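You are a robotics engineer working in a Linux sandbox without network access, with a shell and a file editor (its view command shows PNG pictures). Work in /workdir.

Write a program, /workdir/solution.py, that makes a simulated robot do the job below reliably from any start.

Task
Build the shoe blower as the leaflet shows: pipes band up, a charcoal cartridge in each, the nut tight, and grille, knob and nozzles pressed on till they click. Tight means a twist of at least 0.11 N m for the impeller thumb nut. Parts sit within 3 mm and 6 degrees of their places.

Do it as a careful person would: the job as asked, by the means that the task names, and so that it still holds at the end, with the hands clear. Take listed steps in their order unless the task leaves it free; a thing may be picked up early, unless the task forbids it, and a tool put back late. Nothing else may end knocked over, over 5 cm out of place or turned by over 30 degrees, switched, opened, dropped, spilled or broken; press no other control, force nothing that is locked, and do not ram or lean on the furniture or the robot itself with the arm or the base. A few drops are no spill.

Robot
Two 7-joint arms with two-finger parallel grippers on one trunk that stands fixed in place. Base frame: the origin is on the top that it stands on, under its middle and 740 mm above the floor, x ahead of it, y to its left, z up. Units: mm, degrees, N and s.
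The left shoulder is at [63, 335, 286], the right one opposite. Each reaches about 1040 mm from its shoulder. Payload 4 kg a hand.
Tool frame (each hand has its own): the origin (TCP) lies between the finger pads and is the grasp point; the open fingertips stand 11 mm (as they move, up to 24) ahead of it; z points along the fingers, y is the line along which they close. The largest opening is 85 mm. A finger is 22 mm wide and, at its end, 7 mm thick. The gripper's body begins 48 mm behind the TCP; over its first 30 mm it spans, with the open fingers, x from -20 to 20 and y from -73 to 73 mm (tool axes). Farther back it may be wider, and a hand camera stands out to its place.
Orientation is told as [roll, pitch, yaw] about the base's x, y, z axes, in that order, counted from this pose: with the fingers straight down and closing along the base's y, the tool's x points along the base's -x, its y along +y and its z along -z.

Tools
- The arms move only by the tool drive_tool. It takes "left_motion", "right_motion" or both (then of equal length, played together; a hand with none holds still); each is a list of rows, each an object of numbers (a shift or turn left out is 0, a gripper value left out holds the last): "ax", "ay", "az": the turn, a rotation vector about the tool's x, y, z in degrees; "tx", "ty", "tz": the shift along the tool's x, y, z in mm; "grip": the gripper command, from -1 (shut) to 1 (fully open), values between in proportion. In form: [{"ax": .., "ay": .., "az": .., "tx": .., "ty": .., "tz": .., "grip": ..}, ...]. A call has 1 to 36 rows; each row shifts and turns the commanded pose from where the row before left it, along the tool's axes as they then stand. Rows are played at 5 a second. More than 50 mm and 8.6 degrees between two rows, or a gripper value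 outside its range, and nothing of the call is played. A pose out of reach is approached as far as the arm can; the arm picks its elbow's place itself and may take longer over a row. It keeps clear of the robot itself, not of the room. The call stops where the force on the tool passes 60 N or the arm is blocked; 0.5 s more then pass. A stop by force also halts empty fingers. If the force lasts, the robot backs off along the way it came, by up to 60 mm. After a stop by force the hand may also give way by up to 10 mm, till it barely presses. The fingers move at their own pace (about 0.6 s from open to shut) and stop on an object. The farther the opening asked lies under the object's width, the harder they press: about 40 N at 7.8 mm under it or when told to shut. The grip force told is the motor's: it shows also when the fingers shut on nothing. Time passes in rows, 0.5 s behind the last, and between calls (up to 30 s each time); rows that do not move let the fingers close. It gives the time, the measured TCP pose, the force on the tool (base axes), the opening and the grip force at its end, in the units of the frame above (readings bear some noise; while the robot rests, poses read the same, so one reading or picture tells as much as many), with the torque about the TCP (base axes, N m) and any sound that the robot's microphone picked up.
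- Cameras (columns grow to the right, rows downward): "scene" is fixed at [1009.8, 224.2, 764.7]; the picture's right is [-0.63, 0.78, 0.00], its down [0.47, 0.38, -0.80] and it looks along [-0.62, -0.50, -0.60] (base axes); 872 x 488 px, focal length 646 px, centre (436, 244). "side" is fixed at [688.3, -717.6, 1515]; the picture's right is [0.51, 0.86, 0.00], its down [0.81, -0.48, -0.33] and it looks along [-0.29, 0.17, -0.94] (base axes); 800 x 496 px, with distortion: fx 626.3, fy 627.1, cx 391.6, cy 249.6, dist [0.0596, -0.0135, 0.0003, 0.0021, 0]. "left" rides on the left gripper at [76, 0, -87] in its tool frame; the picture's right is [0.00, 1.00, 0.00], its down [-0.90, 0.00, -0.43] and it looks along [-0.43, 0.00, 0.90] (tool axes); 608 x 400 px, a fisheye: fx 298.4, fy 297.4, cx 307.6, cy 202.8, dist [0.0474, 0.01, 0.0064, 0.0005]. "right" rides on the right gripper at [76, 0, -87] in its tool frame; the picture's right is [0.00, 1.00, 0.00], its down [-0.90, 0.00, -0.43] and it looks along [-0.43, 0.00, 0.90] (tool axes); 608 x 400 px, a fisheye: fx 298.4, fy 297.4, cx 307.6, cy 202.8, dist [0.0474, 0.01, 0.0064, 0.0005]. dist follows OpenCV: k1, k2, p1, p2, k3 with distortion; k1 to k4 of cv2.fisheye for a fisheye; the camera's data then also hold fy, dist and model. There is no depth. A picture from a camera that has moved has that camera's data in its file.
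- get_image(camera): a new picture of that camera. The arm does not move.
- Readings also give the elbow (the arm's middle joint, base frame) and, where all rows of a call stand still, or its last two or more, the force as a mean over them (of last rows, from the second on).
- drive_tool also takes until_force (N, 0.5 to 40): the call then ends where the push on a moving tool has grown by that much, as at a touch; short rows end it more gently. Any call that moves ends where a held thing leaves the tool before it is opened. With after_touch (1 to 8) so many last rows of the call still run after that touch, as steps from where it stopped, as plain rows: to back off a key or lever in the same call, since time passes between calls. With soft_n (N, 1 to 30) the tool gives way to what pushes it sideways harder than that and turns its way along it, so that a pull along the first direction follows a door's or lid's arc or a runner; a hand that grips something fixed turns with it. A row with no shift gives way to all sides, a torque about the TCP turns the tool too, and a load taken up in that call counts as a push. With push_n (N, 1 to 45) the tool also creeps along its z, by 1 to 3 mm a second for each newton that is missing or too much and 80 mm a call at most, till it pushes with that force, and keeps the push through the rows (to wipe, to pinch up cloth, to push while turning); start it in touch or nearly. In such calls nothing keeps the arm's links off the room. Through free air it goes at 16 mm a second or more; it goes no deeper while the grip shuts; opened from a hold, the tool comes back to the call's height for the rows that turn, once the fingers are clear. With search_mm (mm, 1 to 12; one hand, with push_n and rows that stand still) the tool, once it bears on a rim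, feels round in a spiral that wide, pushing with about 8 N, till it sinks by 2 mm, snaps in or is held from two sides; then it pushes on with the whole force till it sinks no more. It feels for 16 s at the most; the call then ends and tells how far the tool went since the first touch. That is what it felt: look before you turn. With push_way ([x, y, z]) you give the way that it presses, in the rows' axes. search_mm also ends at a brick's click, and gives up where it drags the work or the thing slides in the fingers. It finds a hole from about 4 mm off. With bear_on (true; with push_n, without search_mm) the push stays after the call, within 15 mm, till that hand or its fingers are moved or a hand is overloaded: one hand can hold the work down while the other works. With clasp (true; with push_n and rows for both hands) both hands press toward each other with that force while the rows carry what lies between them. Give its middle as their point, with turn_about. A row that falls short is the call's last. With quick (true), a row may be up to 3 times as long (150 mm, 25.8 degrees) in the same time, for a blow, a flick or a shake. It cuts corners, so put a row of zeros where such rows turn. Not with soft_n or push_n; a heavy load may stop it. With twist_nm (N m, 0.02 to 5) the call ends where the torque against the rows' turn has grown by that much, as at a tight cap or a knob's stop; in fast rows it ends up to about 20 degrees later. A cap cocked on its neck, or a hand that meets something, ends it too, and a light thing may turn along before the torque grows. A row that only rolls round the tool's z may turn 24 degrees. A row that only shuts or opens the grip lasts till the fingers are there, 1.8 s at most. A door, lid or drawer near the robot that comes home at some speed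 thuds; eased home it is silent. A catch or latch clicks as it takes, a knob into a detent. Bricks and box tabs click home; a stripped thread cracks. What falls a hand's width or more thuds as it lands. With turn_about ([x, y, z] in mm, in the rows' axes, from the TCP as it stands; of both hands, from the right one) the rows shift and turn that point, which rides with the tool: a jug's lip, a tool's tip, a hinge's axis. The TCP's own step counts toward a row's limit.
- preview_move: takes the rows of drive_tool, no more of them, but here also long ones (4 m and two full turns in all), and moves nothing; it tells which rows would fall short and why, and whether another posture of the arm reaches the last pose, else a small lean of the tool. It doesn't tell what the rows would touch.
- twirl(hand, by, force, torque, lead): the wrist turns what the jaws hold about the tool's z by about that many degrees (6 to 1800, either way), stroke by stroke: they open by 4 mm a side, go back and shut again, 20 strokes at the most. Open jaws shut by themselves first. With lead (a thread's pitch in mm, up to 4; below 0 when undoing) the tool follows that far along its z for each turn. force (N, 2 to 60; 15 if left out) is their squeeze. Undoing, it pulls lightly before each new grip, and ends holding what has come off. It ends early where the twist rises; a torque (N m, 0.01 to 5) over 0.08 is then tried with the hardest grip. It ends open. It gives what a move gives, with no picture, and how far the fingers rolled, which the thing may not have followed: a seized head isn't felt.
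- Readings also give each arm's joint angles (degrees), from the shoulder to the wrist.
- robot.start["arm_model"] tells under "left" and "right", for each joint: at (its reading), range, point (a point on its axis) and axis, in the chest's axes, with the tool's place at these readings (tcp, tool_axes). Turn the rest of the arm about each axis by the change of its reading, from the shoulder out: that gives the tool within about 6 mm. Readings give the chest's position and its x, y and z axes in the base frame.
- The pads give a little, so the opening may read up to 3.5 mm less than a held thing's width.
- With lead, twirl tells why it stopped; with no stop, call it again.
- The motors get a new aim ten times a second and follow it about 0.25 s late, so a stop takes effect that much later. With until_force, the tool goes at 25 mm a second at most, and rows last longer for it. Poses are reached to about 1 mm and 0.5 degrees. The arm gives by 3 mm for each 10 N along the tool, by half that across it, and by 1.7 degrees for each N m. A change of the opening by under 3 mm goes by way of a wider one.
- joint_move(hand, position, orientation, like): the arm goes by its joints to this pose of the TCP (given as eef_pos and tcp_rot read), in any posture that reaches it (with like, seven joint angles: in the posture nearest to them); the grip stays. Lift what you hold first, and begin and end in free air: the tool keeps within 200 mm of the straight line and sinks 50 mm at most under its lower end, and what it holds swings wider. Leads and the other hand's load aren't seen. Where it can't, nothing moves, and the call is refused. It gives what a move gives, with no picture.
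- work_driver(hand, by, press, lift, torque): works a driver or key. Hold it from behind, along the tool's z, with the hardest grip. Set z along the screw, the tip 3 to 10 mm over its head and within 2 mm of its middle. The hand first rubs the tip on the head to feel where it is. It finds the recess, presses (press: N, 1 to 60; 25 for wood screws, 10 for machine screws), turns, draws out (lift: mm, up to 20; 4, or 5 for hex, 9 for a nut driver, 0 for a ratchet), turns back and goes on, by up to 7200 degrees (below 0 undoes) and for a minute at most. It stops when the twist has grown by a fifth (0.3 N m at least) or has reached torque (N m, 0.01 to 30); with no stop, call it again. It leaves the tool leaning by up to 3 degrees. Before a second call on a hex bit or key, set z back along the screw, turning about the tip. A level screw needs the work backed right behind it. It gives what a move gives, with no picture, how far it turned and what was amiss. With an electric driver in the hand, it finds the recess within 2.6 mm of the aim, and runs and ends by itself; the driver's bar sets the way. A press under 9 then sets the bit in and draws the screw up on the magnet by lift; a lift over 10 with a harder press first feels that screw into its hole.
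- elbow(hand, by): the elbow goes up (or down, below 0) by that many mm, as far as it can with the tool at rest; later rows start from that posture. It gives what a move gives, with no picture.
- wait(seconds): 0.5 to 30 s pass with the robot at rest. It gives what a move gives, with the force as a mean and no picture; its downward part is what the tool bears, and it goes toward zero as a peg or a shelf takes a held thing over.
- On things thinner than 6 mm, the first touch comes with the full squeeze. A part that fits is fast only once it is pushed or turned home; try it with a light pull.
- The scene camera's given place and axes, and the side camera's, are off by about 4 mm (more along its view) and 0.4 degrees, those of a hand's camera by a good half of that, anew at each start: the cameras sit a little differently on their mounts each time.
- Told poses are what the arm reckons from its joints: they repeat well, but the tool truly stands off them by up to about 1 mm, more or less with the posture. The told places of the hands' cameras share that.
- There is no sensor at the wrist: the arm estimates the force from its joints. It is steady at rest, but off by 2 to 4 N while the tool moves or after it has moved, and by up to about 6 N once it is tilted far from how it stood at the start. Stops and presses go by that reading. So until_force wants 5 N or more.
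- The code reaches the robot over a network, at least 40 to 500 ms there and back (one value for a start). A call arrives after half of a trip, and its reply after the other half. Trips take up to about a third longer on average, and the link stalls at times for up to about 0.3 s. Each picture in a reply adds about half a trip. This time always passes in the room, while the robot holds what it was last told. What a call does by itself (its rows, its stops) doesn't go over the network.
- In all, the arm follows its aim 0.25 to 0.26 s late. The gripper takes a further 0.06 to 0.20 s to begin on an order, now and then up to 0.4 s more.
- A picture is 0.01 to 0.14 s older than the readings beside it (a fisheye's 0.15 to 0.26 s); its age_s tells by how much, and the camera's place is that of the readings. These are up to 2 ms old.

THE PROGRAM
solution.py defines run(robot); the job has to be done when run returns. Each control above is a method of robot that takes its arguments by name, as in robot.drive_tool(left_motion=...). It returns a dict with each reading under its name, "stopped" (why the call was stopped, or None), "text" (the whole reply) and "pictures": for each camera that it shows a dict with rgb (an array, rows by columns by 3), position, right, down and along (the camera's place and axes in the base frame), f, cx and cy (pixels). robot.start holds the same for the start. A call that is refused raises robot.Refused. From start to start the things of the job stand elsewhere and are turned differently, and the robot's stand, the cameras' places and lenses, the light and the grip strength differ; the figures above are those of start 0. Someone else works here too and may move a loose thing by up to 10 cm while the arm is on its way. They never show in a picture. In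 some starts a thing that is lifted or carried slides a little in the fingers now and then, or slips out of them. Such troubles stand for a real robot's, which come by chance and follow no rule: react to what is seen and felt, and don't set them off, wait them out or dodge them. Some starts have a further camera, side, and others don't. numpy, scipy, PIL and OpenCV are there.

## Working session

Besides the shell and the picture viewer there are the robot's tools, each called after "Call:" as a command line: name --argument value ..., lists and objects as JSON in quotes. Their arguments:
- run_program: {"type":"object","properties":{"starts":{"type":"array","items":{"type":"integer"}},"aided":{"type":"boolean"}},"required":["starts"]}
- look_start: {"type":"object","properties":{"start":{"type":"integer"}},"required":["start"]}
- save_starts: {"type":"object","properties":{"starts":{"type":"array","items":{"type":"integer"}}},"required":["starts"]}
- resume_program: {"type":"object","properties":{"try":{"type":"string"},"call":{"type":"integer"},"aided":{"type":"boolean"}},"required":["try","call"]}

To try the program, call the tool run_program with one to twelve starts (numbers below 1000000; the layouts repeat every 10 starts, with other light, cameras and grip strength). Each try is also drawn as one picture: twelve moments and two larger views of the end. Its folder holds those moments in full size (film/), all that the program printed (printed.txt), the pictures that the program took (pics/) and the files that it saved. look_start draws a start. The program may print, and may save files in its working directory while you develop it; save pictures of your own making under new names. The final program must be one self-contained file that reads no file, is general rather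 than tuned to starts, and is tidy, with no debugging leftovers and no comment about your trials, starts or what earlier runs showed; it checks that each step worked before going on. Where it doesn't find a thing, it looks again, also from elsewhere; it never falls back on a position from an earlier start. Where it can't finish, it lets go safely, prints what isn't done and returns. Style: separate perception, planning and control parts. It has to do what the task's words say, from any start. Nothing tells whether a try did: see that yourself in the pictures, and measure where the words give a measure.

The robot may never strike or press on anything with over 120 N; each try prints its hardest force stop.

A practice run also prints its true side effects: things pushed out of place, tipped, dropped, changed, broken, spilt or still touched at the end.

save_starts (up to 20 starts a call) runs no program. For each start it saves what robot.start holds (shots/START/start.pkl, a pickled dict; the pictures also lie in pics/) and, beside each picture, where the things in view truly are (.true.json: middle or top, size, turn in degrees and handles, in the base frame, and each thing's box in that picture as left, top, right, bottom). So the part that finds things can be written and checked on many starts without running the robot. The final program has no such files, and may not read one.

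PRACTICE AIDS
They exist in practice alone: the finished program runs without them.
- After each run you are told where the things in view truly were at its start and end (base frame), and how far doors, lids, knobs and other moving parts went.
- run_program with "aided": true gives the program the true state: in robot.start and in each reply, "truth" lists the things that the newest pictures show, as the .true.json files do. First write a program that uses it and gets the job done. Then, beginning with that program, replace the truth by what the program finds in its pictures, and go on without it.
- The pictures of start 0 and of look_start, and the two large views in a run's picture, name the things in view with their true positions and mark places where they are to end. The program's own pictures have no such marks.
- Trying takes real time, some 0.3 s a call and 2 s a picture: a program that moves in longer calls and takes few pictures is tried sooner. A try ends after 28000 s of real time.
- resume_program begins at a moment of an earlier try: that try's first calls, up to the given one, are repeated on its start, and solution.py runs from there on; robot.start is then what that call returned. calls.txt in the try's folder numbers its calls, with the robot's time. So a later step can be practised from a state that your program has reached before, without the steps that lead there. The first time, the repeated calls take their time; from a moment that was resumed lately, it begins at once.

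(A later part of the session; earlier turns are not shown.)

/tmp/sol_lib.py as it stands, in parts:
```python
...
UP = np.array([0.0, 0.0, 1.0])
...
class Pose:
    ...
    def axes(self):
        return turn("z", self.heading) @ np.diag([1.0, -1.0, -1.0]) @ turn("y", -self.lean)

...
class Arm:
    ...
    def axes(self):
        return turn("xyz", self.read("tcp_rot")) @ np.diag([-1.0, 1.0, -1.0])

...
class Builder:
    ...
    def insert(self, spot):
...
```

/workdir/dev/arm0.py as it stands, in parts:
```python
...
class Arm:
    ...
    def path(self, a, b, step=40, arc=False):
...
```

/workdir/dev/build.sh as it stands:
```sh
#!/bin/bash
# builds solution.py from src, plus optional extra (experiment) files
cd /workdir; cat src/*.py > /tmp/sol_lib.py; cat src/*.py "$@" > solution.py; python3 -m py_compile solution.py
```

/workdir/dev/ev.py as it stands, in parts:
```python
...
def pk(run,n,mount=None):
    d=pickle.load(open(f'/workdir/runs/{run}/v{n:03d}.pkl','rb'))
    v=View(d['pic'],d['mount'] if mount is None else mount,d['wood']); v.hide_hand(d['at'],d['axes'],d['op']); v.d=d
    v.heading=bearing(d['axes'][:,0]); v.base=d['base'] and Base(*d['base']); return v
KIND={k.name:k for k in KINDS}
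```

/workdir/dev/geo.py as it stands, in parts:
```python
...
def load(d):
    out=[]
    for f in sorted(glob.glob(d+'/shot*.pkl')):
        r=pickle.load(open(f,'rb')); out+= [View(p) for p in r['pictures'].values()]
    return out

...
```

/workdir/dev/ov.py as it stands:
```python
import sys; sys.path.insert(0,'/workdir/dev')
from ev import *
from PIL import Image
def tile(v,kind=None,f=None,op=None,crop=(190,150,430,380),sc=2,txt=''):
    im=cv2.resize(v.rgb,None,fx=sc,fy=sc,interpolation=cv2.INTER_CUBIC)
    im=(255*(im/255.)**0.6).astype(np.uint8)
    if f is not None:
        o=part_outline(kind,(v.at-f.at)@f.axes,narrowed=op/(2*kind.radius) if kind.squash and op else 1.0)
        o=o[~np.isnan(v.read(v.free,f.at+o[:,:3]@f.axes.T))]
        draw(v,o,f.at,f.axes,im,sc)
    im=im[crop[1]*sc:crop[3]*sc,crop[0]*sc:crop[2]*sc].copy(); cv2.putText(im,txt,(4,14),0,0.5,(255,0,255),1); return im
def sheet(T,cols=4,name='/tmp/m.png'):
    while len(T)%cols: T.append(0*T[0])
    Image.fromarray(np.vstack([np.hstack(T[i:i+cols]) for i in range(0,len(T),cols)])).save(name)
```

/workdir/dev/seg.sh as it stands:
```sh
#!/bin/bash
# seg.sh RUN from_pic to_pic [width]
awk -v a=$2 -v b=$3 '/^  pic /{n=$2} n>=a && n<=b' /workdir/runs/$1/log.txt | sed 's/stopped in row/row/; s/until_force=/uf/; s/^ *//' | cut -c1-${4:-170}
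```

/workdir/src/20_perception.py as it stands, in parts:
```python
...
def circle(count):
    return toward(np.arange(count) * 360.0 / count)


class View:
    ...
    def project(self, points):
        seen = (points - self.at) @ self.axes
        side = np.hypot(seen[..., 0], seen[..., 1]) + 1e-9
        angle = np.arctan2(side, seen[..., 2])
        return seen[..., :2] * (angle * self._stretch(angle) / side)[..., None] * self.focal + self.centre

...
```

View /workdir/start0/pics/000_scene.png

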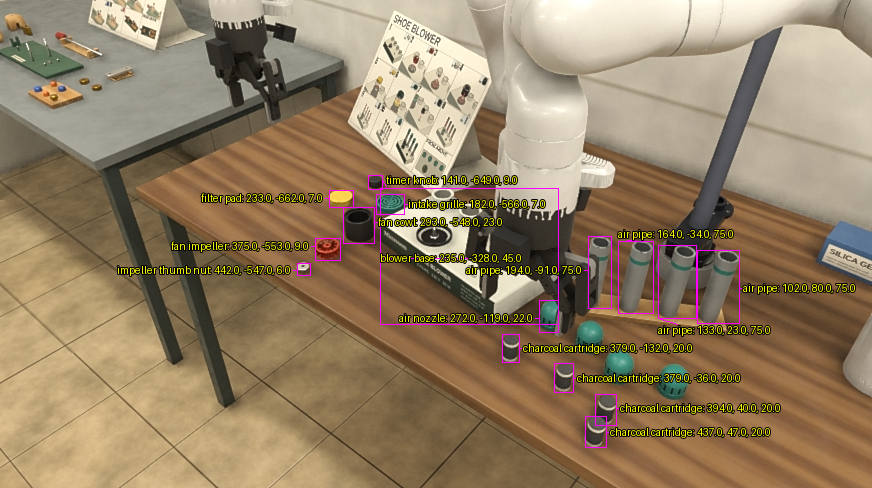

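```bash
cd /workdir && ls runs runs/013_start1 | head -80; python3 dev/sum.py '013*'; nproc; free -g | head -2
```

```text
runs:
002_start7
003_start7
004_start7
005_start0
005_start11
005_start13
005_start15
005_start17
005_start19
005_start2
005_start4
005_start6
005_start8
006_start7
007_start7
008_start7
009_start7
010_start7
011_start17
012_start7
013_start0
013_start1
013_start2
013_start3

runs/013_start1:
calls.txt
film
film.png
log.txt
pics
printed.txt
solution.py
v001.pkl
v002.pkl
v003.pkl
v004.pkl
v005.pkl
v006.pkl
v007.pkl
v008.pkl
v009.pkl
v010.pkl
v011.pkl
v012.pkl
v013.pkl
v014.pkl
v015.pkl
v016.pkl
v017.pkl
v018.pkl
v019.pkl
v020.pkl
v021.pkl
v022.pkl
v023.pkl
v024.pkl
v025.pkl
v026.pkl
v027.pkl
v028.pkl
v029.pkl
v030.pkl
v031.pkl
v032.pkl
v033.pkl
v034.pkl
v035.pkl
v036.pkl
v037.pkl
v038.pkl
v039.pkl
v040.pkl
v041.pkl
v042.pkl
v043.pkl
v044.pkl
v045.pkl
v046.pkl
== 013_start0 ['END real 2589 cpu 75 pics 330'] [ 235.8  -327.76   -0.04] s0.96 v0.90 [ 0.21  2.45 -1.05 -0.24  0.16  0.13]
nut@18: L8/r-0 9>85.55 chk s0.77 d0.2 tw339 tw0 tw0 tw0 tw0 tw0 !![28 BaseMoved the base has been moved] tw890 tw900 tw21
filt@41: L0/r0 9>99.24 chk s0.92 d1.6
knob@59: L0/r0 !![65 BaseMoved the base has been moved] L0/r0 9>69.5 !![72 BaseMoved the base has been moved] L0/r0 !![75 BaseMoved the base has been moved] L0/r0 9>59.8* !![80 BaseMoved the base has been moved]
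cart@115: L0/r0 !![122 BaseMoved the base has been moved] L0/r0 9>162.9 !![128 BaseMoved the base has been moved]
cart@148: L0/r0 9>162.7 chk s0.85 d1.9
nozz@158: L0/r0 9>188.3 9>188.4 9>188.3 9>182.1 15>178.4* chk s0.71 d1.9
nozz@181: L0/r0 9>191.3 9>191.3 9>191.2 9>191.2 9>191.3 9>191.2 9>191.1 9>191.2 9>190.9 9>191.4 9>191.7 9>191.4 !![230 Trouble the nozzle does not go in] L0/r0 9>182.6 15>169.1* chk s0.56 d0.9
nozz@241: L0/r0 9>181.9 15>178.5* chk s0.56 d1.3
nozz@251: L0/r60 9>188.1 9>188.2 9>191.8 9>187.6 9>192.0 9>192.1 9>192.3 9>187.7 9>187.9 9>191.8 9>192.0 9>187.5 !![310 Trouble the nozzle does not go in] L0/r60 9>188. 9>188.1 9>187.4 9>182.2 15>178.3* chk s0.79 d1.7
== 013_start1 ['END real 1589 cpu 60 pics 199'] [ 338.3  -345.89   -0.1 ] s0.95 v0.91 [ 2.06 -0.01 -3.83 -0.24  0.13  0.04]
filt@40: L0/r0 9>100.7 chk s0.88 d1.5
cart@130: L0/r0 9>162.1 chk s0.91 d2.9
nozz@142: L0/r0 9>182.4 15>178.2* chk s0.78 d0.2
nozz@152: L0/r0 9>182.4 15>178.2* chk s0.71 d0.8
nozz@162: L0/r0 9>188.0 9>187.5 9>187.7 9>187.7 9>182.1 15>177.7* chk s0.81 d0.8
nozz@187: L0/r0 9>187.7 9>182.5 15>178.3* chk s0.61 d1.4
== 013_start2 ['END real 1266 cpu 98 pics 148'] [ 318.44 -355.57    0.14] s0.97 v0.89 [ 0.4   1.06  6.81 -0.22  0.02 -0.05]
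filt@35: L0/r0 9>102.1 9>? !![46 Dropped it slipped out of the fingers] SHORT SHORT SHORT SHORT SHORT SHORT !![72 Trouble no filter pad was found] SHORT SHORT SHORT SHORT SHORT SHORT !![91 Trouble no filter pad was found] SHORT SHORT SHORT SHORT SHORT SHORT !![110 Trouble no filter pad was found] SHORT SHORT SHORT SHORT SHORT SHORT !![129 Trouble no filter pad was found] SHORT SHORT SHORT SHORT SHORT SHORT !![148 Trouble no filter pad was found] !![148 Trouble the filter pad could not be put in place]
== 013_start3 ['END real 1483 cpu 108 pics 214'] [ 296.16 -328.3    -0.03] s0.97 v0.91 [ 2.05 -0.6  -0.56 -0.08  0.24  0.1 ]
filt@36: L0/r0 !![40 Dropped it slipped out of the fingers] L0/r0 9>103.2 9>103.0 9>102.3 9>103.0 9>103.3 9>102.9 9>102.9 9>104.1 9>104.7 9>103.9 chk s0.22 d5.4
knob@88: L0/r0 !![94 BaseMoved the base has been moved] L0/r0 9>60.43* chk s1.00 d0.1
pipe@125: L0/r-10 9>58.36 chk s0.87 d1.8
cart@147: SHORT SHORT SHORT SHORT !![149 Trouble the fingers missed the cartridge] SHORT SHORT SHORT SHORT SHORT SHORT SHORT SHORT SHORT SHORT SHORT SHORT SHORT !![162 Trouble the base was not found] SHORT SHORT SHORT SHORT SHORT SHORT SHORT SHORT SHORT SHORT SHORT SHORT SHORT !![175 Trouble the base was not found] SHORT SHORT SHORT SHORT SHORT SHORT SHORT SHORT SHORT SHORT SHORT SHORT SHORT !![188 Trouble the base was not found] SHORT SHORT SHORT SHORT SHORT SHORT SHORT SHORT SHORT SHORT SHORT SHORT SHORT !![201 Trouble the base was not found] SHORT SHORT SHORT SHORT SHORT SHORT SHORT SHORT SHORT SHORT SHORT SHORT SHORT !![214 Trouble the base was not found] !![214 Trouble the cartridge could not be put in place]
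2
               total        used        free      shared  buff/cache   available
Mem:               3           0           3           0           0           3
```

```bash
cd /workdir && dev/seg.sh 013_start0 158 192 200
```

```text
pic 158
base [ 247.18 -339.66   -0.11] s0.99 v0.89 yaw 82.84 off [-0.49 -0.29]
part cartridge [ 214.31 -217.54  162.  ] s0.85 v1.00 off [ 0.31  1.91 -0.  ] <pipe [214.0, -218.0] z58.0 t0> <cartridge [214.0, -218.0] z162.0 t0>
DO_STEP nozzle (-117.0, 47.8)
FETCH nozzle (-117.0, 47.8)
APPROACH nozzle (-117.0, 47.8)
plan nozzle@[276. -46.] pose[276. -46.  28.]h53l0 roll 0
t734 12rows -> [276.5 -46.5 124.6] h53 l0.2 F[-0.2, 1.4, -0.5] op85.1/0.0  
pic 159
note noz(305,19)2.0 noz(276,-47)2.0 noz(272,-119)2.0 | lacks ['nut-1']
plan nozzle@[276. -47.] pose[276. -47.  28.]h53l0 roll 0
t736 5rows -> [277.  -46.6  80.2] h52 l-0.4 F[-3.4, 2.0, -1.0] op55.2/0.2  
pic 160
part nozzle [276.6  -47.01   0.02] s0.88 v1.00 off [ 0.18 -0.15  0.02] 
t740 12rows uf9.0 -> [276.3 -46.8  29. ] h52 l-0.4 F[-0.8, 2.2, 0.0] op55.2/0.1  
t741 1rows -> [276.3 -46.8  28.9] h52 l-0.4 F[-0.7, 2.3, 0.2] op40.5/39.5  
pic 161
held  [275.86 -46.87   0.07] s0.62 v0.81 off [-0.34  0.67  0.07] tilt -0.0 
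t743 7rows -> [277.1 -46.9  83.4] h52 l-0.4 F[-2.1, 0.7, -1.0] op40.5/39.9  
pic 162
held  [277.18 -46.49  54.95] s0.62 v0.80 off [ 0.17 -0.06 -0.  ] tilt -0.0 
INSERT (-117.0, 47.8)
HOVER (-117.0, 47.8)
t749 26rows -> [ 173.7 -438.9  286.2] h-44 l-0.8 F[1.6, 1.0, -1.5] op40.5/39.9  
pic 163
held  [ 173.61 -438.03  257.76] s0.73 v0.80 off [0.34 0.06 0.02] tilt -0.4 <cartridge [185.0, -450.0] z162.0 t0> <pipe [184.0, -449.0] z58.0 t0>
base [ 247.49 -340.34    0.03] s0.83 v1.00 yaw 82.80 off [ 0.31 -0.68]
part cartridge [ 185.03 -449.42  161.99] s0.59 v1.00 off [-0.38  1.02 -0.01] <cartridge [185.0, -450.0] z162.0 t0> <pipe [184.0, -449.0] z58.0 t0>
LINE_UP (-117.0, 47.8) [-0.38  1.02  0.  ]
t751 5rows -> [ 185.  -450.3  237.3] h-44 l-0.5 F[-3.0, 1.7, -0.1] op40.5/40.1  
pic 164
held  [ 184.63 -449.28  208.85] s0.71 v0.81 off [ 0.17  0.04 -0.06] tilt -0.1 <cartridge [185.0, -450.0] z162.0 t0> <pipe [184.0, -449.0] z58.0 t0>
base [ 246.84 -341.24   -0.03] s0.70 v0.93 yaw 82.76 off [-0.65 -0.9 ]
t752 2rows -> [ 184.9 -451.8  237.5] h-44 l-0.5 F[-1.8, 0.4, 0.1] op40.5/40.0  
pic 165
held  [ 184.64 -450.38  208.88] s0.69 v0.80 off [ 0.15  0.09 -0.06] tilt -0.1 <cartridge [185.0, -450.0] z162.0 t0> <pipe [184.0, -449.0] z58.0 t0>
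base [ 246.96 -341.3    -0.04] s0.70 v0.92 yaw 82.79 off [ 0.13 -0.05]
LOWER 9.0
t755 23rows uf9.0 -> [ 185.5 -451.8  217.2] h-44 l-0.5 F[-1.6, 0.3, 0.0] op40.5/39.5 row 13 : FORCE 
pic 166
held  [ 185.42 -450.72  188.36] s0.82 v0.81 off [ 0.14  0.07 -0.11] tilt -0.1 <cartridge [185.0, -450.0] z162.0 t0> <pipe [185.0, -449.0] z58.0 t0>
t757 4rows -> [ 185.5 -451.9  237.7] h-44 l-0.5 F[-0.4, 0.6, -1.0] op40.5/39.9  
pic 167
held  [ 185.01 -450.85  208.94] s0.66 v0.81 off [ 0.21  0.06 -0.07] tilt -0.1 <cartridge [185.0, -450.0] z162.0 t0> <pipe [184.0, -449.0] z58.0 t0>
base [ 246.36 -341.44    0.01] s0.67 v0.92 yaw 82.80 off [-0.6  -0.14]
LINE_UP (-117.0, 47.8) [-0.38  1.02  0.  ]
t758 2rows -> [ 184.1 -451.7  237.4] h-44 l-0.5 F[0.5, 0.5, -1.1] op40.5/39.5  
pic 168
held  [ 183.88 -450.76  209.  ] s0.66 v0.80 off [ 0.22  0.09 -0.03] tilt -0.1 <cartridge [185.0, -450.0] z162.0 t0> <pipe [184.0, -449.0] z58.0 t0>
base [ 247.05 -341.76   -0.04] s0.69 v0.92 yaw 82.80 off [ 0.68 -0.32]
t759 2rows -> [ 185.2 -452.   237.2] h-44 l-0.5 F[-0.2, 0.9, -1.5] op40.5/40.3  
pic 169
held  [ 185.24 -450.86  208.77] s0.58 v0.80 off [ 0.16  0.05 -0.04] tilt -0.1 <cartridge [185.0, -450.0] z162.0 t0> <pipe [184.0, -449.0] z58.0 t0>
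base [ 247.15 -341.6    -0.01] s0.70 v0.92 yaw 82.78 off [0.1  0.16]
LOWER 9.0
t762 23rows uf9.0 -> [ 185.6 -451.7  217.3] h-44 l-0.5 F[-1.4, 2.5, 1.3] op40.5/39.5 row 14 : FORCE 
pic 170
held  [ 185.23 -450.38  188.48] s0.71 v0.81 off [ 0.16  0.01 -0.07] tilt -0.1 <cartridge [185.0, -450.0] z162.0 t0> <pipe [184.0, -449.0] z58.0 t0>
t764 4rows -> [ 185.2 -451.8  237.4] h-44 l-0.5 F[-0.6, -0.1, -1.0] op40.5/39.7  
pic 171
held  [ 185.11 -450.51  208.96] s0.65 v0.79 off [ 0.22  0.12 -0.07] tilt -0.1 <cartridge [185.0, -450.0] z162.0 t0> <pipe [184.0, -449.0] z58.0 t0>
base [ 246.87 -341.28   -0.01] s0.69 v0.92 yaw 82.78 off [-0.28  0.32]
LINE_UP (-117.0, 47.8) [0.52 1.02 0.  ]
t765 2rows -> [ 185.  -451.8  237.3] h-44 l-0.5 F[-0.3, 0.2, -1.5] op40.5/39.5  
pic 172
held  [ 184.91 -450.53  208.88] s0.61 v0.80 off [ 0.1   0.   -0.06] tilt -0.1 <cartridge [185.0, -450.0] z162.0 t0> <pipe [184.0, -449.0] z58.0 t0>
base [ 247.05 -341.35   -0.01] s0.68 v0.92 yaw 82.80 off [ 0.18 -0.06]
t766 2rows -> [ 186.6 -451.8  237.3] h-44 l-0.5 F[-0.7, 0.2, -1.5] op40.5/39.8  
pic 173
held  [ 186.51 -450.82  208.49] s0.62 v0.79 off [ 0.23  0.16 -0.05] tilt -0.1 <cartridge [185.0, -450.0] z162.0 t0> <pipe [184.0, -449.0] z58.0 t0>
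base [ 247.18 -341.67    0.  ] s0.67 v0.92 yaw 82.75 off [ 0.13 -0.32]
t767 2rows -> [ 185.9 -451.2  238.3] h-44 l-0.5 F[0.2, 1.0, -2.5] op40.5/39.7  
pic 174
held  [ 185.67 -450.03  209.75] s0.73 v0.80 off [ 0.15  0.08 -0.1 ] tilt -0.1 <cartridge [185.0, -450.0] z162.0 t0> <pipe [184.0, -449.0] z58.0 t0>
base [ 247.   -341.42   -0.06] s0.70 v0.92 yaw 82.75 off [-0.18  0.25]
LOWER 9.0
t770 23rows uf9.0 -> [ 186.  -451.3  217.2] h-44 l-0.5 F[-1.1, 1.4, 0.1] op40.5/39.7 row 13 : FORCE 
pic 175
held  [ 185.76 -450.06  188.36] s0.78 v0.81 off [ 0.12  0.04 -0.11] tilt -0.1 <cartridge [185.0, -450.0] z162.0 t0> <pipe [184.0, -449.0] z58.0 t0>
t772 4rows -> [ 185.9 -451.7  237.6] h-44 l-0.5 F[-0.5, 1.2, 0.4] op40.5/39.4  
pic 176
held  [ 186.29 -450.69  208.87] s0.62 v0.79 off [ 0.54  0.15 -0.06] tilt -0.1 <cartridge [185.0, -450.0] z162.0 t0> <pipe [184.0, -449.0] z58.0 t0>
held SLID [ 183.49 -448.09  200.7 ] s0.48 v0.96 off [-3.3   0.13 -8.23] tilt -26.1 <cartridge [185.0, -450.0] z162.0 t0> <pipe [184.0, -449.0] z58.0 t0>
base [ 247.28 -341.56   -0.02] s0.70 v0.93 yaw 82.75 off [ 0.27 -0.14]
LINE_UP (-117.0, 47.8) [-0.38  1.92  0.  ]
t773 2rows -> [ 184.2 -450.8  237.2] h-44 l-0.5 F[0.3, 1.0, -0.4] op40.5/39.7  
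pic 177
held  [ 184.1  -449.72  208.61] s0.75 v0.81 off [-0.32 -0.06 -0.06] tilt -0.1 <cartridge [185.0, -450.0] z162.0 t0> <pipe [184.0, -449.0] z58.0 t0>
base [ 246.83 -341.19   -0.  ] s0.68 v0.92 yaw 82.79 off [-0.45  0.36]
t774 2rows -> [ 184.6 -450.2  237.4] h-44 l-0.5 F[0.7, 0.1, 0.0] op40.5/39.1  
pic 178
held  [ 184.37 -449.08  208.75] s0.75 v0.80 off [-0.25  0.05 -0.06] tilt -0.1 <cartridge [185.0, -450.0] z162.0 t0> <pipe [184.0, -449.0] z58.0 t0>
base [ 247.23 -341.38   -0.04] s0.70 v0.92 yaw 82.78 off [ 0.4  -0.19]
LOWER 9.0
t778 23rows uf9.0 -> [ 185.4 -450.4  211.2] h-44 l-0.5 F[-1.1, 1.2, -1.0] op40.5/39.4 row 17 : FORCE 
pic 179
held  [ 185.12 -448.99  182.12] s0.68 v0.81 off [-0.53 -0.13 -0.11] tilt -0.0 <cartridge [185.0, -450.0] z163.0 t0> <pipe [185.0, -450.0] z59.0 t0>
held SLID [ 183.36 -447.07  177.03] s0.22 v0.95 off [-3.13  0.07 -5.2 ] tilt -24.0 <cartridge [185.0, -450.0] z163.0 t0> <pipe [185.0, -450.0] z59.0 t0>
LOWER 15.0
t781 10rows uf15.0 -> [ 185.1 -450.3  207.4] h-44 l-0.5 F[-1.0, 1.8, 0.4] op40.5/39.6 row 7 : FORCE {'heard': 'snap'}
pic 180
held  [ 185.16 -449.17  178.44] s0.60 v0.81 off [ 0.17  0.09 -0.04] tilt -0.0 <cartridge [185.0, -450.0] z162.0 t0> <pipe [185.0, -450.0] z58.0 t0>
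RELEASE
t782 1rows -> [ 185.1 -450.3  207.3] h-44 l-0.5 F[-1.2, 1.7, -0.9] op55.7/0.0  
t784 5rows -> [ 184.5 -449.9  270.5] h-44 l-0.6 F[-0.4, 0.9, 1.3] op55.7/0.1  
pic 181
base [ 246.58 -341.04    0.1 ] s0.75 v0.99 yaw 82.77 off [-0.65  0.33]
part nozzle [ 184.13 -448.15  176.03] s0.71 v1.00 off [0.07 1.94 0.03] <cartridge [185.0, -450.0] z162.0 t0> <pipe [184.0, -449.0] z58.0 t0>
DO_STEP nozzle (-39.0, 47.8)
FETCH nozzle (-39.0, 47.8)
APPROACH nozzle (-39.0, 47.8)
plan nozzle@[280.  95.] pose[280.  95.  28.]h63l0 roll 0
t792 34rows -> [281.3  94.8 124.4] h62 l0.2 F[-2.0, 1.8, -0.3] op85.1/0.0  
pic 182
note noz(281,95)2.0 | lacks ['nut-1']
plan nozzle@[281.  95.] pose[281.  95.  28.]h63l0 roll 0
t794 5rows -> [281.3  95.1  80.7] h63 l-0.0 F[-0.3, 1.6, 1.0] op55.2/0.0  
pic 183
part nozzle [280.41  94.45  -0.02] s0.79 v1.00 off [-0.6  -0.77 -0.02] 
t795 2rows -> [280.1  95.4  80.6] h63 l-0.1 F[-0.4, 2.1, -0.1] op55.2/0.2  
t798 12rows uf9.0 -> [280.7  93.3  27.5] h63 l0.0 F[0.6, 1.2, 0.1] op55.2/0.1  
t800 1rows -> [280.7  93.4  27.6] h63 l-0.1 F[0.3, 1.1, -0.1] op39.6/39.4  
pic 184
held  [280.73  94.28   0.01] s0.57 v0.76 off [-0.   -0.37  0.01] tilt -0.0 
t802 7rows -> [280.2  93.2  82.6] h63 l-0.1 F[-1.7, 1.4, -1.0] op39.6/39.9  
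pic 185
held  [280.48  93.68  55.1 ] s0.56 v0.76 off [-0.04 -0.04 -0.03] tilt 0.0 
INSERT (-39.0, 47.8)
HOVER (-39.0, 47.8)
t809 29rows -> [ 189.2 -361.   284.2] h-58 l0.1 F[-0.1, 0.7, 0.2] op39.6/39.9  
pic 186
held  [ 188.68 -359.55  257.16] s0.42 v0.78 off [-0.87 -0.31  0.03] tilt 0.2 <cartridge [194.0, -372.0] z162.0 t0> <pipe [195.0, -372.0] z58.0 t0>
held SLID [ 186.02 -354.92  247.64] s0.72 v0.93 off [-6.16 -0.1  -9.51] tilt -19.4 <cartridge [194.0, -372.0] z162.0 t0> <pipe [195.0, -372.0] z58.0 t0>
base [ 248.13 -339.09   -0.03] s0.92 v0.84 yaw 82.84 off [1.55 1.96]
part cartridge [ 194.99 -371.06  162.  ] s0.59 v1.00 off [-0.85  0.76 -0.  ] <cartridge [194.0, -372.0] z162.0 t0> <pipe [195.0, -372.0] z58.0 t0>
LINE_UP (-39.0, 47.8) [-0.85  0.76  0.  ]
t811 4rows -> [ 204.2 -386.3  241. ] h-58 l19.1 F[1.1, 0.0, -0.3] op39.6/39.2  
pic 187
held  [ 194.77 -370.25  208.39] s0.61 v0.94 off [-0.1   0.11  0.03] tilt -0.4 <cartridge [194.0, -372.0] z162.0 t0> <pipe [195.0, -372.0] z58.0 t0>
base [ 247.43 -339.37   -0.39] s0.94 v0.64 yaw 82.87 off [-0.7  -0.28]
t812 2rows -> [ 204.  -387.9  241.9] h-58 l19.2 F[2.0, -0.9, -1.1] op39.6/39.6  
pic 188
held  [ 194.44 -371.98  209.3 ] s0.61 v0.95 off [-0.12  0.11  0.03] tilt -0.4 <cartridge [194.0, -372.0] z162.0 t0> <pipe [195.0, -372.0] z58.0 t0>
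base [ 247.23 -339.48   -0.3 ] s0.94 v0.64 yaw 82.91 off [-0.19 -0.11]
LOWER 9.0
t815 23rows uf9.0 -> [ 203.7 -387.1  223.9] h-58 l19.5 F[-0.3, 0.6, 0.4] op39.6/39.6 row 12 : FORCE 
pic 189
held  [ 194.1  -370.65  191.31] s0.65 v0.94 off [-0.21 -0.04  0.03] tilt -0.1 <cartridge [194.0, -372.0] z162.0 t0> <pipe [195.0, -372.0] z58.0 t0>
t816 3rows -> [ 203.6 -387.   241.3] h-58 l19.5 F[-1.2, 1.4, -1.1] op39.6/39.6  
pic 190
held  [ 194.   -370.56  208.57] s0.59 v0.95 off [-0.18  0.17 -0.01] tilt -0.1 <cartridge [194.0, -372.0] z162.0 t0> <pipe [195.0, -372.0] z58.0 t0>
base [ 247.35 -338.93   -0.31] s0.95 v0.63 yaw 82.90 off [0.11 0.55]
LINE_UP (-39.0, 47.8) [-0.85  0.76  0.  ]
t817 2rows -> [ 203.7 -387.1  242.3] h-58 l19.4 F[-0.6, -0.3, -1.2] op39.6/39.1  
pic 191
held  [ 194.12 -370.55  209.43] s0.61 v0.94 off [-0.2   0.12 -0.01] tilt -0.1 <cartridge [194.0, -372.0] z162.0 t0> <pipe [195.0, -372.0] z58.0 t0>
base [ 247.51 -339.04   -0.28] s0.95 v0.62 yaw 82.88 off [ 0.17 -0.11]
LOWER 9.0
t820 23rows uf9.0 -> [ 204.1 -387.1  223.9] h-58 l19.5 F[0.5, 0.0, 0.0] op39.6/40.3 row 12 : FORCE 
pic 192
held  [ 194.47 -370.98  191.31] s0.65 v0.94 off [-0.19 -0.03  0.02] tilt -0.1 <cartridge [194.0, -372.0] z162.0 t0> <pipe [195.0, -372.0] z58.0 t0>
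t822 3rows -> [ 203.9 -387.4  241. ] h-58 l19.5 F[0.1, -0.4, -0.9] op39.6/39.5  
```

```bash
cd /workdir && python3 - <<'E'
import pickle
d=pickle.load(open('runs/013_start0/v186.pkl','rb'))
for t in d['truth']: print({k:v for k,v in t.items() if k!='box'})
E
```

```text
{'name': 'blower base', 'centre': [246.0, -339.0, 45.0], 'size': [310.0, 167.0, 90.0], 'yaw': 83.0, 'tilt': 0, 'foot_top_z': [0.0, 90.0]}
{'name': 'fan impeller', 'centre': [279.0, -389.0, 70.0], 'size': [46.0, 46.0, 18.0], 'yaw': 119.0, 'tilt': 0, 'foot_top_z': [61.0, 79.0]}
{'name': 'fan cowl', 'centre': [280.0, -389.0, 81.0], 'size': [58.0, 58.0, 46.0], 'yaw': 143.0, 'tilt': 0, 'foot_top_z': [58.0, 104.0]}
{'name': 'filter pad', 'centre': [280.0, -389.0, 106.0], 'size': [49.0, 49.0, 14.0], 'yaw': 135.0, 'tilt': 0, 'foot_top_z': [99.0, 113.0]}
{'name': 'air pipe', 'centre': [204.0, -294.0, 123.0], 'size': [32.0, 32.0, 130.0], 'yaw': 62.0, 'tilt': 0, 'foot_top_z': [58.0, 188.0]}
{'name': 'charcoal cartridge', 'centre': [194.0, -372.0, 182.0], 'size': [24.0, 24.0, 40.0], 'yaw': 47.0, 'tilt': 0, 'foot_top_z': [162.0, 202.0]}
{'name': 'air pipe', 'centre': [214.0, -218.0, 123.0], 'size': [32.0, 32.0, 130.0], 'yaw': 83.0, 'tilt': 0, 'foot_top_z': [58.0, 188.0]}
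{'name': 'charcoal cartridge', 'centre': [185.0, -450.0, 182.0], 'size': [24.0, 24.0, 40.0], 'yaw': 31.0, 'tilt': 0, 'foot_top_z': [162.0, 202.0]}
{'name': 'air pipe', 'centre': [184.0, -449.0, 123.0], 'size': [32.0, 32.0, 130.0], 'yaw': -4.0, 'tilt': 0, 'foot_top_z': [58.0, 188.0]}
{'name': 'charcoal cartridge', 'centre': [214.0, -218.0, 182.0], 'size': [24.0, 24.0, 40.0], 'yaw': 79.0, 'tilt': 0, 'foot_top_z': [162.0, 202.0]}
{'name': 'air pipe', 'centre': [195.0, -372.0, 123.0], 'size': [32.0, 32.0, 130.0], 'yaw': -12.0, 'tilt': 0, 'foot_top_z': [58.0, 188.0]}
{'name': 'charcoal cartridge', 'centre': [204.0, -295.0, 182.0], 'size': [24.0, 24.0, 40.0], 'yaw': 61.0, 'tilt': 0, 'foot_top_z': [162.0, 202.0]}
{'name': 'impeller thumb nut', 'centre': [279.0, -389.0, 85.0], 'size': [22.0, 22.0, 12.0], 'yaw': 102.0, 'tilt': 0, 'foot_top_z': [79.0, 91.0]}
{'name': 'intake grille', 'centre': [280.0, -389.0, 111.0], 'size': [58.0, 58.0, 14.0], 'yaw': 137.0, 'tilt': 0, 'foot_top_z': [104.0, 118.0]}
{'name': 'timer knob', 'centre': [295.0, -260.0, 69.0], 'size': [30.0, 30.0, 18.0], 'yaw': -171.0, 'tilt': 0, 'foot_top_z': [60.0, 78.0]}
{'name': 'air nozzle', 'centre': [272.0, -119.0, 22.0], 'size': [41.0, 41.0, 44.0], 'yaw': 77.0, 'tilt': 0, 'foot_top_z': [0.0, 45.0]}
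```

```bash
cd /workdir && dev/build.sh dev/spy.py && python3 - <<'E'
import sys; sys.path.insert(0,'dev')
from ov import *
T=[]
for n in (161,163,184,185,186,187,189,232):
    v=pk('013_start0',n); T.append(tile(v,txt=str(n),crop=(190,130,430,380)))
sheet(T)
E
```

```text
(no output)
```

View /tmp/m.png

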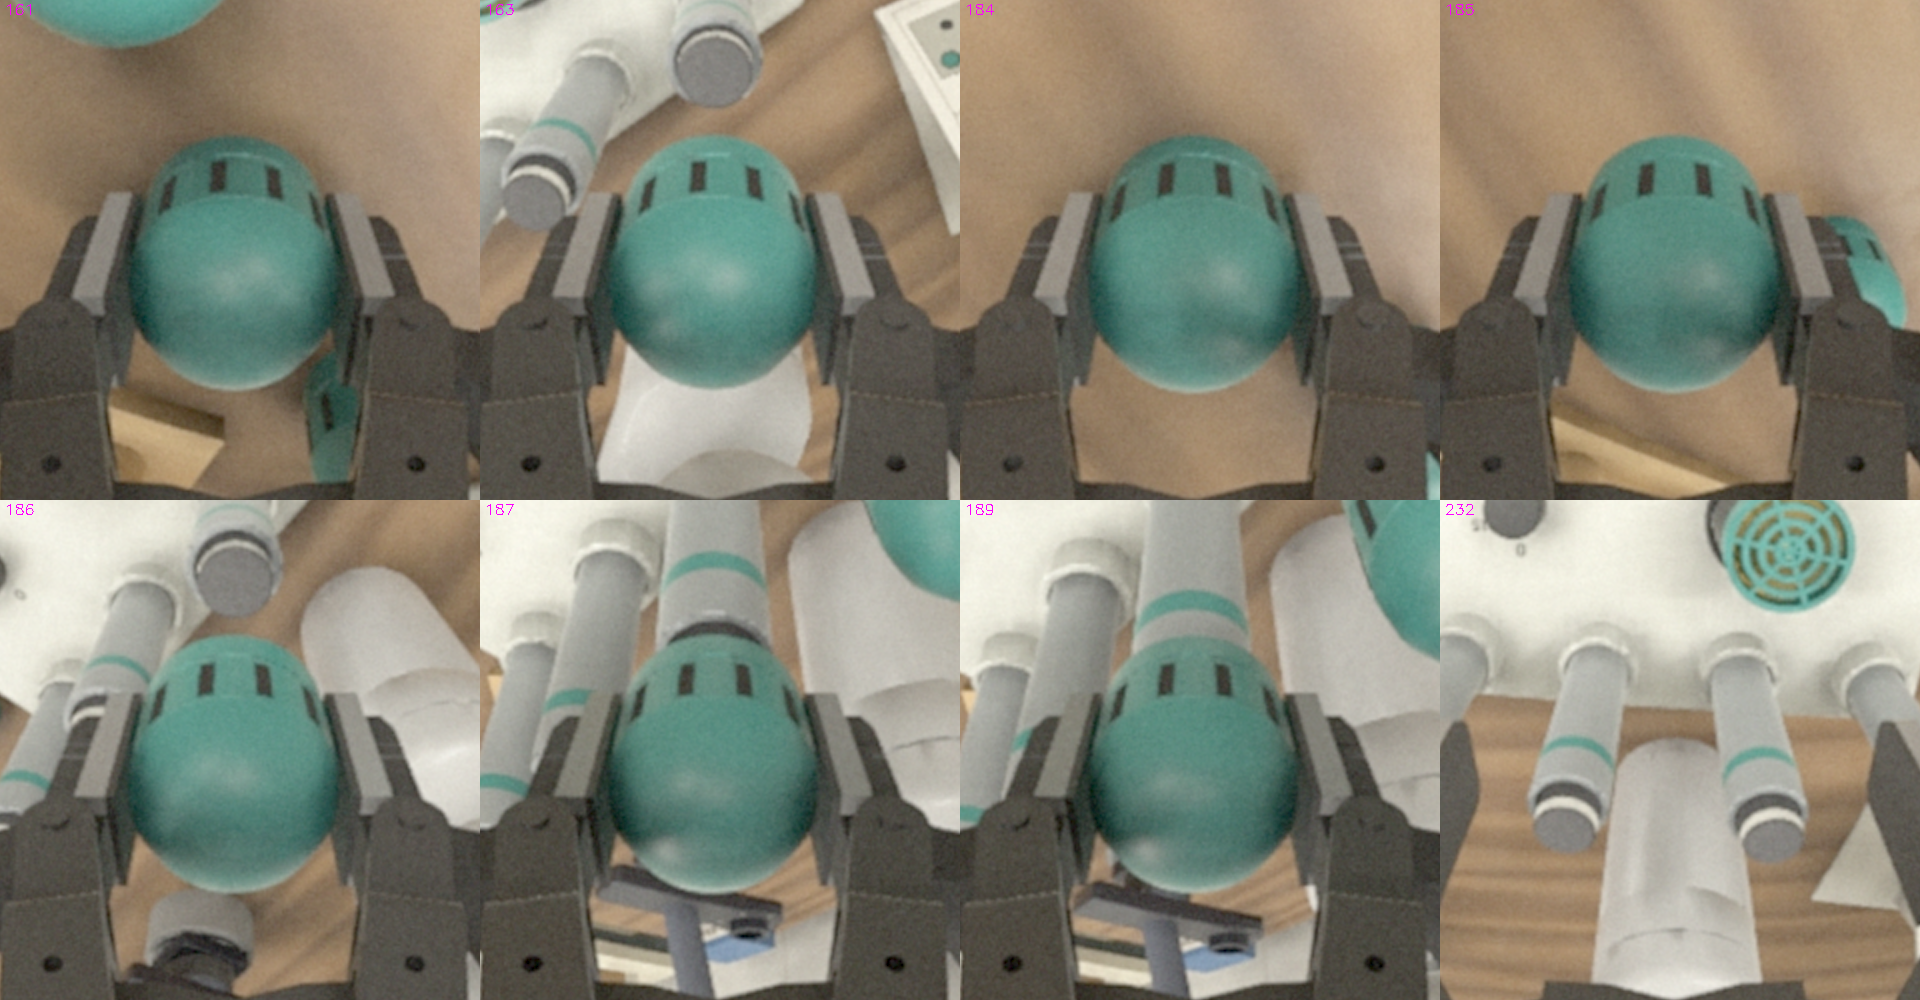

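```bash
cd /workdir && cat > dev/holds.py <<'E'
import sys; sys.path.insert(0,'/workdir/dev')
from ov import *
import re
def holds(run):
    """lists of picture numbers, one per hold; the first is the picture at the grip"""
    out=[];prev=None
    for f in sorted(glob.glob(f'/workdir/runs/{run}/v*.pkl')):
        n=int(f[-7:-4]); h=pickle.load(open(f,'rb'))['hold']
        if h and not prev: out.append((h[0],[n-1]))
        if h: out[-1][1].append(n)
        prev=h
    return out
def ref_pose(run,n):
    v=pk(run,n); h=pk(run,n+1).d['hold']
    return v,v.at+v.axes@h[1][0],v.axes@h[1][1],h[2]
E
python3 - <<'E'
import sys; sys.path.insert(0,'/workdir/dev')
from holds import *
for run in ('012_start7','013_start0','013_start1','013_start2','013_start3'):
    print(run)
    for name,ns in holds(run):
        k=KIND[name]; v,at,axes,op=ref_pose(run,ns[0])
        rim=np.vstack([r*circle(24)+z*UP for r,z in k.profile])
        m=np.zeros(v.free.shape,np.uint8); cv2.fillConvexPoly(m,cv2.convexHull(v.project(at+rim@axes.T).astype(np.int32)),1)
        m=cv2.dilate(m,np.ones((3,3),np.uint8))*v.free
        def feat(v):
            gx,gy=v.slopes; a=(gx**2-gy**2).mean(-1); b=(2*gx*gy).mean(-1); n=(a*a+b*b)**.25+4
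            return np.dstack([a/n/n*np.minimum(n,12),b/n/n*np.minimum(n,12)]).astype(np.float32)
        ys,xs=np.nonzero(m); y0,y1,x0,x1=max(ys.min(),15),min(ys.max(),384),xs.min(),xs.max()
        T=(feat(v)*m[...,None])[y0:y1,x0:x1]; s=''
        for n in ns[1:12]:
            F=feat(pk(run,n))[y0-15:y1+15,x0-3:x1+3]
            r=cv2.matchTemplate(F,T,cv2.TM_CCORR)/(T**2).sum(); i,j=np.unravel_index(r.argmax(),r.shape)
            s+=' %.2f'%r[15,3]+('' if (i,j)==(15,3) else '(%d,%d:%.2f)'%(j-3,i-15,r.max()))
        print('  ',name[:6],ns[0],s)
E
```

```text
012_start7
   impell 12  0.97 0.90 0.95 0.95 0.88
   nut 21  0.92 0.61 0.73 0.74 0.74 0.74 0.74 0.75 0.81
   cowl 35  0.90 0.67 0.58 0.59 0.60 0.59 0.59 0.60 0.51(0,1:0.53)
   filter 48  0.80 0.67 0.82 0.81 0.81 0.80 0.83 0.82 0.88
   grille 61  0.85 0.75 0.77(0,1:0.78) 0.83
   knob 69  1.05 1.11 0.90 0.89 0.89 0.86 0.89 0.90 1.06
   pipe 82  0.94 0.82 0.80 0.80 0.80 0.82 0.79 0.80 0.74
   pipe 95  0.93 0.88 0.92 0.90 0.85
   pipe 104  0.95 0.75 0.78 0.81 0.80 0.80 0.77 0.78 0.75
   pipe 117  0.95 0.86 0.88 0.87 0.87 0.89 0.85 0.87 0.84
   cartri 130  1.01 1.01 1.02 1.02 1.02 0.57
   cartri 140  1.01 1.05 1.05 1.05 1.04 1.05 1.04 1.05 0.61
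013_start0
   impell 11  0.95 0.93 0.90 0.92 0.91 0.85
   nut 21  0.86 0.63 0.67 0.66 0.82
   cowl 36  0.84 0.69 0.61 0.57
   filter 44  0.74 0.69 0.95(0,-1:0.95) 0.95 0.92
   grille 53  0.79 0.69 0.79 0.81 0.83
   knob 62  0.95 0.92 0.72 0.97 0.93 0.73 0.72 0.89 0.72 0.71 0.97
   pipe 84  0.89 0.69 0.72 0.71 0.67
   pipe 93  0.90 0.76 0.76 0.68
   pipe 101  0.84 0.82 0.81 0.74
   pipe 109  0.89 0.80 0.85 0.83 0.82
   cartri 118  0.98 1.04 1.02 1.03 0.90 1.03 1.02 1.04 0.63
   cartri 132  0.94 1.00 1.06 1.05 0.63
   cartri 141  1.04 1.01 1.05 1.06 1.07 0.62
   cartri 151  1.03 1.02 1.03 1.02 1.01 0.62
   nozzle 161  0.89 0.92 0.84 0.84 0.86 0.81 0.85 0.81 0.84 0.85 0.82
   nozzle 184  0.93 0.88 0.87 0.84 0.84 0.86 0.87 0.84 0.86 0.85 0.86
   nozzle 235  0.97 0.92 0.90 0.85 0.83
   nozzle 244  0.88 0.93 0.85 0.86 0.82 0.80
   nozzle 254  0.84 0.86 0.81 0.80 0.81 0.77 0.77 0.80 0.77 0.78 0.80
   nozzle 315  0.87 0.88 0.88 0.86 0.86 0.88 0.86 0.86 0.84 0.85 0.87
013_start1
   impell 18  0.97 0.87 0.91 0.85
   nut 26  0.90 0.56 0.79 0.86
   cowl 35  0.94 0.73 0.65 0.60
   filter 43  0.76 0.57 0.94 0.92 0.95
   grille 55  0.82 0.69 0.81 0.83 0.88
   knob 64  1.10 1.13 0.98 0.97 1.15
   pipe 73  0.96 0.83 0.82 0.86 0.84 0.80
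   pipe 83  0.89 0.88 0.86 0.83
   pipe 91  0.97 0.92 0.88 0.91 0.84
   pipe 100  0.96 0.97 0.97 0.86
   cartri 108  1.03 1.04 1.03 1.05 0.61
   cartri 117  1.02 1.10 1.10 0.67
   cartri 125  1.03 1.06 1.06 0.65
   cartri 133  1.01 1.08 1.07 1.06 1.07 1.06 1.06 0.67
   nozzle 145  0.95 1.07 1.01 1.02 1.00 0.92
   nozzle 155  0.99 1.02 0.95 0.97 0.92 0.88
   nozzle 165  1.04 1.07 1.03 1.02 1.00 1.04 1.01 1.03 1.04 1.03 1.00
   nozzle 190  0.97 0.99 0.97 0.95 0.94(0,1:0.95) 0.94(0,1:0.94) 0.88(0,1:0.93) 0.83(0,1:0.88)
013_start2
   impell 11  0.98 0.93 0.97 0.89
   nut 19  0.89 0.57 0.78 0.78 0.78 0.81
   cowl 30  0.87 0.66 0.62 0.56
   filter 38  0.41(-3,0:0.45) 0.44(-3,0:0.48) 0.52(-3,0:0.61) 0.53(-3,-1:0.62) 0.52(-3,-1:0.60) 0.24(-3,-10:0.46) 0.22(-3,-10:0.48) 0.15(3,-9:0.41)
013_start3
   impell 11  0.93 0.84 0.90 0.86
   nut 19  0.90 0.55 0.74 0.75 0.73 0.76
   cowl 30  0.91 0.77 0.73 0.73 0.65
   filter 39  0.75
   filter 44  0.76 0.66 0.90 0.90(0,1:0.98) 0.83(0,1:0.89) 0.81(0,1:0.87) 0.82(0,1:0.88) 0.60(0,3:0.96) 0.55(0,3:0.89) 0.57(0,3:0.89) 0.59(0,4:0.95)
   grille 82  0.82 0.74 0.87 0.86 0.86
   knob 91  0.98 0.95 0.77 0.94 0.93 0.73 0.76 0.94
   pipe 103  0.97 0.80 0.83 0.73
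   pipe 111  0.83(0,1:0.93) 0.69(0,1:0.76) 0.73(0,1:0.79) 0.72(0,1:0.79) 0.69(0,1:0.74)
   pipe 120  0.90 0.83 0.85 0.81
   pipe 128  0.87 0.80 0.80 0.80 0.82 0.82 0.82 0.76
   cartri 140  1.00 1.02 1.02 1.01 1.01 0.61
```

```bash
cd /workdir && python3 - <<'E'
import sys; sys.path.insert(0,'dev')
from ov import *
T=[]
for run,ns in (('013_start2',(37,38,39,42)),('013_start2',(43,44,45,46)),('013_start3',(39,40,44,47)),('013_start1',(42,43,46,48))):
  for n in ns:
    v=pk(run,n); T.append(tile(v,txt=run[-6:]+' '+str(n),crop=(200,150,420,340)))
sheet(T)
E
dev/seg.sh 013_start2 36 46 150 | grep -v "^base\|^note\|^plan"; dev/seg.sh 013_start3 38 40 150
```

```text
pic 36
t320 5rows -> [ 396.5 -692.4   50. ] h-47 l-0.0 F[-0.3, -0.2, -1.2] op63.2/0.2  
pic 37
part filter pad [ 395.54 -692.04    0.15] s0.97 v1.00 off [-0.35  0.23  0.15] <pad [396.0, -692.0] z0.0 t0>
t322 2rows -> [ 395.7 -691.9   50. ] h-47 l-0.1 F[-0.3, 0.4, -0.8] op63.2/0.0  
t324 6rows uf9.0 -> [ 395.9 -692.    28.6] h-47 l-0.1 F[0.2, 0.7, -2.0] op62.8/0.1  
t325 1rows -> [ 395.9 -692.1   29. ] h-47 l-0.1 F[0.5, 0.6, 0.0] op35.9/17.4  
pic 38
held  [ 395.35 -692.8     0.  ] s0.57 v0.75 off [ 0.43 -0.66  0.  ] tilt 0.0 <pad [396.0, -692.0] z0.0 t1>
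t328 7rows -> [ 395.4 -692.4   84. ] h-47 l-0.0 F[0.7, -0.3, -0.3] op37.1/3.7  
pic 39
held  [ 395.25 -692.69   54.58] s0.51 v0.76 off [0.17 0.75 0.03] tilt 0.1 <pad [395.0, -692.0] z54.0 t0>
held SLID [ 393.37 -691.23   55.05] s0.75 v0.81 off [-2.18  0.36  0.51] tilt -12.5 <pad [395.0, -692.0] z54.0 t0>
INSERT (-45.0, -38.0)
HOVER (-45.0, -38.0)
t333 16rows -> [ 342.9 -403.6  186.5] h-15 l12.6 F[-0.9, -0.9, -0.6] op37.1/4.3  
pic 40
held  [ 334.73 -401.98  159.1 ] s0.77 v0.80 off [ 0.09  0.04 -0.05] tilt 0.0 <impeller [349.0, -406.0] z61.0 t0> <cowl [349.0, -405.0] z58.0 t0> <pad 
LINE_UP (-45.0, -38.0) [0. 0. 0.]
t335 5rows -> [ 357.7 -408.7  138.2] h-15 l12.5 F[-0.8, -1.1, 0.2] op37.1/3.7  
pic 41
held  [ 349.39 -406.82  111.03] s0.77 v0.81 off [ 0.06  0.05 -0.01] tilt 0.0 <impeller [349.0, -406.0] z61.0 t0> <cowl [349.0, -405.0] z58.0 t0> <pad 
t336 2rows -> [ 357.4 -406.8  138.4] h-15 l12.5 F[-0.4, -0.5, -0.6] op37.1/4.1  
pic 42
held  [ 349.18 -405.31  111.03] s0.75 v0.81 off [ 0.06  0.05 -0.02] tilt 0.0 <impeller [349.0, -406.0] z61.0 t0> <cowl [349.0, -405.0] z58.0 t0> <pad 
t338 2rows -> [ 358.1 -408.5  138.3] h-15 l12.5 F[-0.1, -0.2, -0.9] op37.1/4.2  
pic 43
held  [ 349.46 -406.84  111.05] s0.77 v0.81 off [ 0.07  0.07 -0.01] tilt 0.0 <impeller [349.0, -406.0] z61.0 t0> <cowl [349.0, -405.0] z58.0 t0> <pad 
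LOWER 9.0
t340 7rows uf9.0 -> [ 356.6 -407.6  129.9] h-15 l12.7 F[-0.2, 0.8, 7.0] op37.4/4.2  
pic 44
held  [ 350.52 -408.34  102.19] s0.33 v0.84 off [ 3.06 -1.72 -0.01] tilt 0.2 <impeller [349.0, -406.0] z61.0 t0> <cowl [350.0, -406.0] z58.0 t0> <pad 
held SLID [ 358.55 -408.53  106.58] s0.84 v0.79 off [10.86  0.14  4.41] tilt -10.9 <impeller [349.0, -406.0] z61.0 t0> <cowl [350.0, -406.0] z58.0 t0>
t342 2rows -> [ 357.5 -408.1  131.8] h-15 l12.5 F[1.7, 0.9, -0.9] op37.1/4.1  
pic 45
held  [ 359.61 -409.41  108.83] s0.90 v0.79 off [-0.14 -0.14 -0.09] tilt -11.1 <impeller [349.0, -406.0] z61.0 t0> <cowl [350.0, -406.0] z58.0 t0> <pa
LINE_UP (-45.0, -38.0) [0. 0. 0.]
t344 3rows -> [ 351.4 -406.1  133.9] h-15 l23.6 F[0.0, 0.0, 0.1] op37.1/3.6  
pic 46
held  [ 349.35 -406.25  110.94] s0.98 v0.79 off [-0.15 -0.11 -0.06] tilt -0.0 <impeller [349.0, -406.0] z61.0 t0> <cowl [350.0, -406.0] z58.0 t0> <pad
LOWER 9.0
!! TROUBLE Dropped it slipped out of the fingers
t347 7rows uf9.0 -> [ 352.3 -406.3  124.3] h-15 l23.5 F[0.4, -0.9, 0.9] op36.7/2.4 row 7 : the held thing left the tool 
SURVEY [filter pad] [ 352.3 -406.3  124.3]
t350 8rows -> [ 351.7 -406.1  270.3] h-15 l-0.0 F[0.1, 0.6, -1.3] op85.0/0.2  {'heard': 'thud, thud, thud'}
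pic 38
part filter pad [ 369.06 -686.88    0.07] s0.96 v1.00 off [-0.23 -0.52  0.07] <pad [369.0, -686.0] z0.0 t0>
t314 2rows -> [ 369.1 -687.4   50.3] h-49 l-0.2 F[0.9, 1.6, 1.1] op63.4/0.1  
t316 6rows uf9.0 -> [ 368.9 -686.    28.3] h-49 l-0.2 F[1.1, 1.4, 0.9] op63.4/0.1  
t317 1rows -> [ 369.1 -686.1   28.7] h-49 l-0.2 F[1.3, 0.6, 1.3] op37.4/5.2  
pic 39
held  [ 368.92 -687.09    0.1 ] s0.77 v0.75 off [ 0.07 -0.24  0.1 ] tilt 0.0 <pad [369.0, -686.0] z0.0 t0>
t319 7rows -> [ 369.1 -685.8   84.3] h-49 l-0.3 F[1.1, 1.2, 0.2] op37.4/3.9  
pic 40
held  [ 369.26 -686.58   55.52] s0.75 v0.74 off [0.14 0.25 0.03] tilt 0.0 <pad [369.0, -685.0] z55.0 t0>
INSERT (-45.0, -38.0)
HOVER (-45.0, -38.0)
!! TROUBLE Dropped it slipped out of the fingers
t322 18rows -> [ 381.2 -636.9  196.5] h-44 l-0.4 F[0.9, 1.6, -1.4] op36.4/0.1 row 7 : the held thing left the tool {'heard': 'thud'}
SURVEY [filter pad] [ 381.2 -636.9  196.5]
t324 6rows -> [ 379.5 -638.8  270.1] h-44 l0.1 F[0.2, -0.7, -0.2] op85.3/0.1  
```

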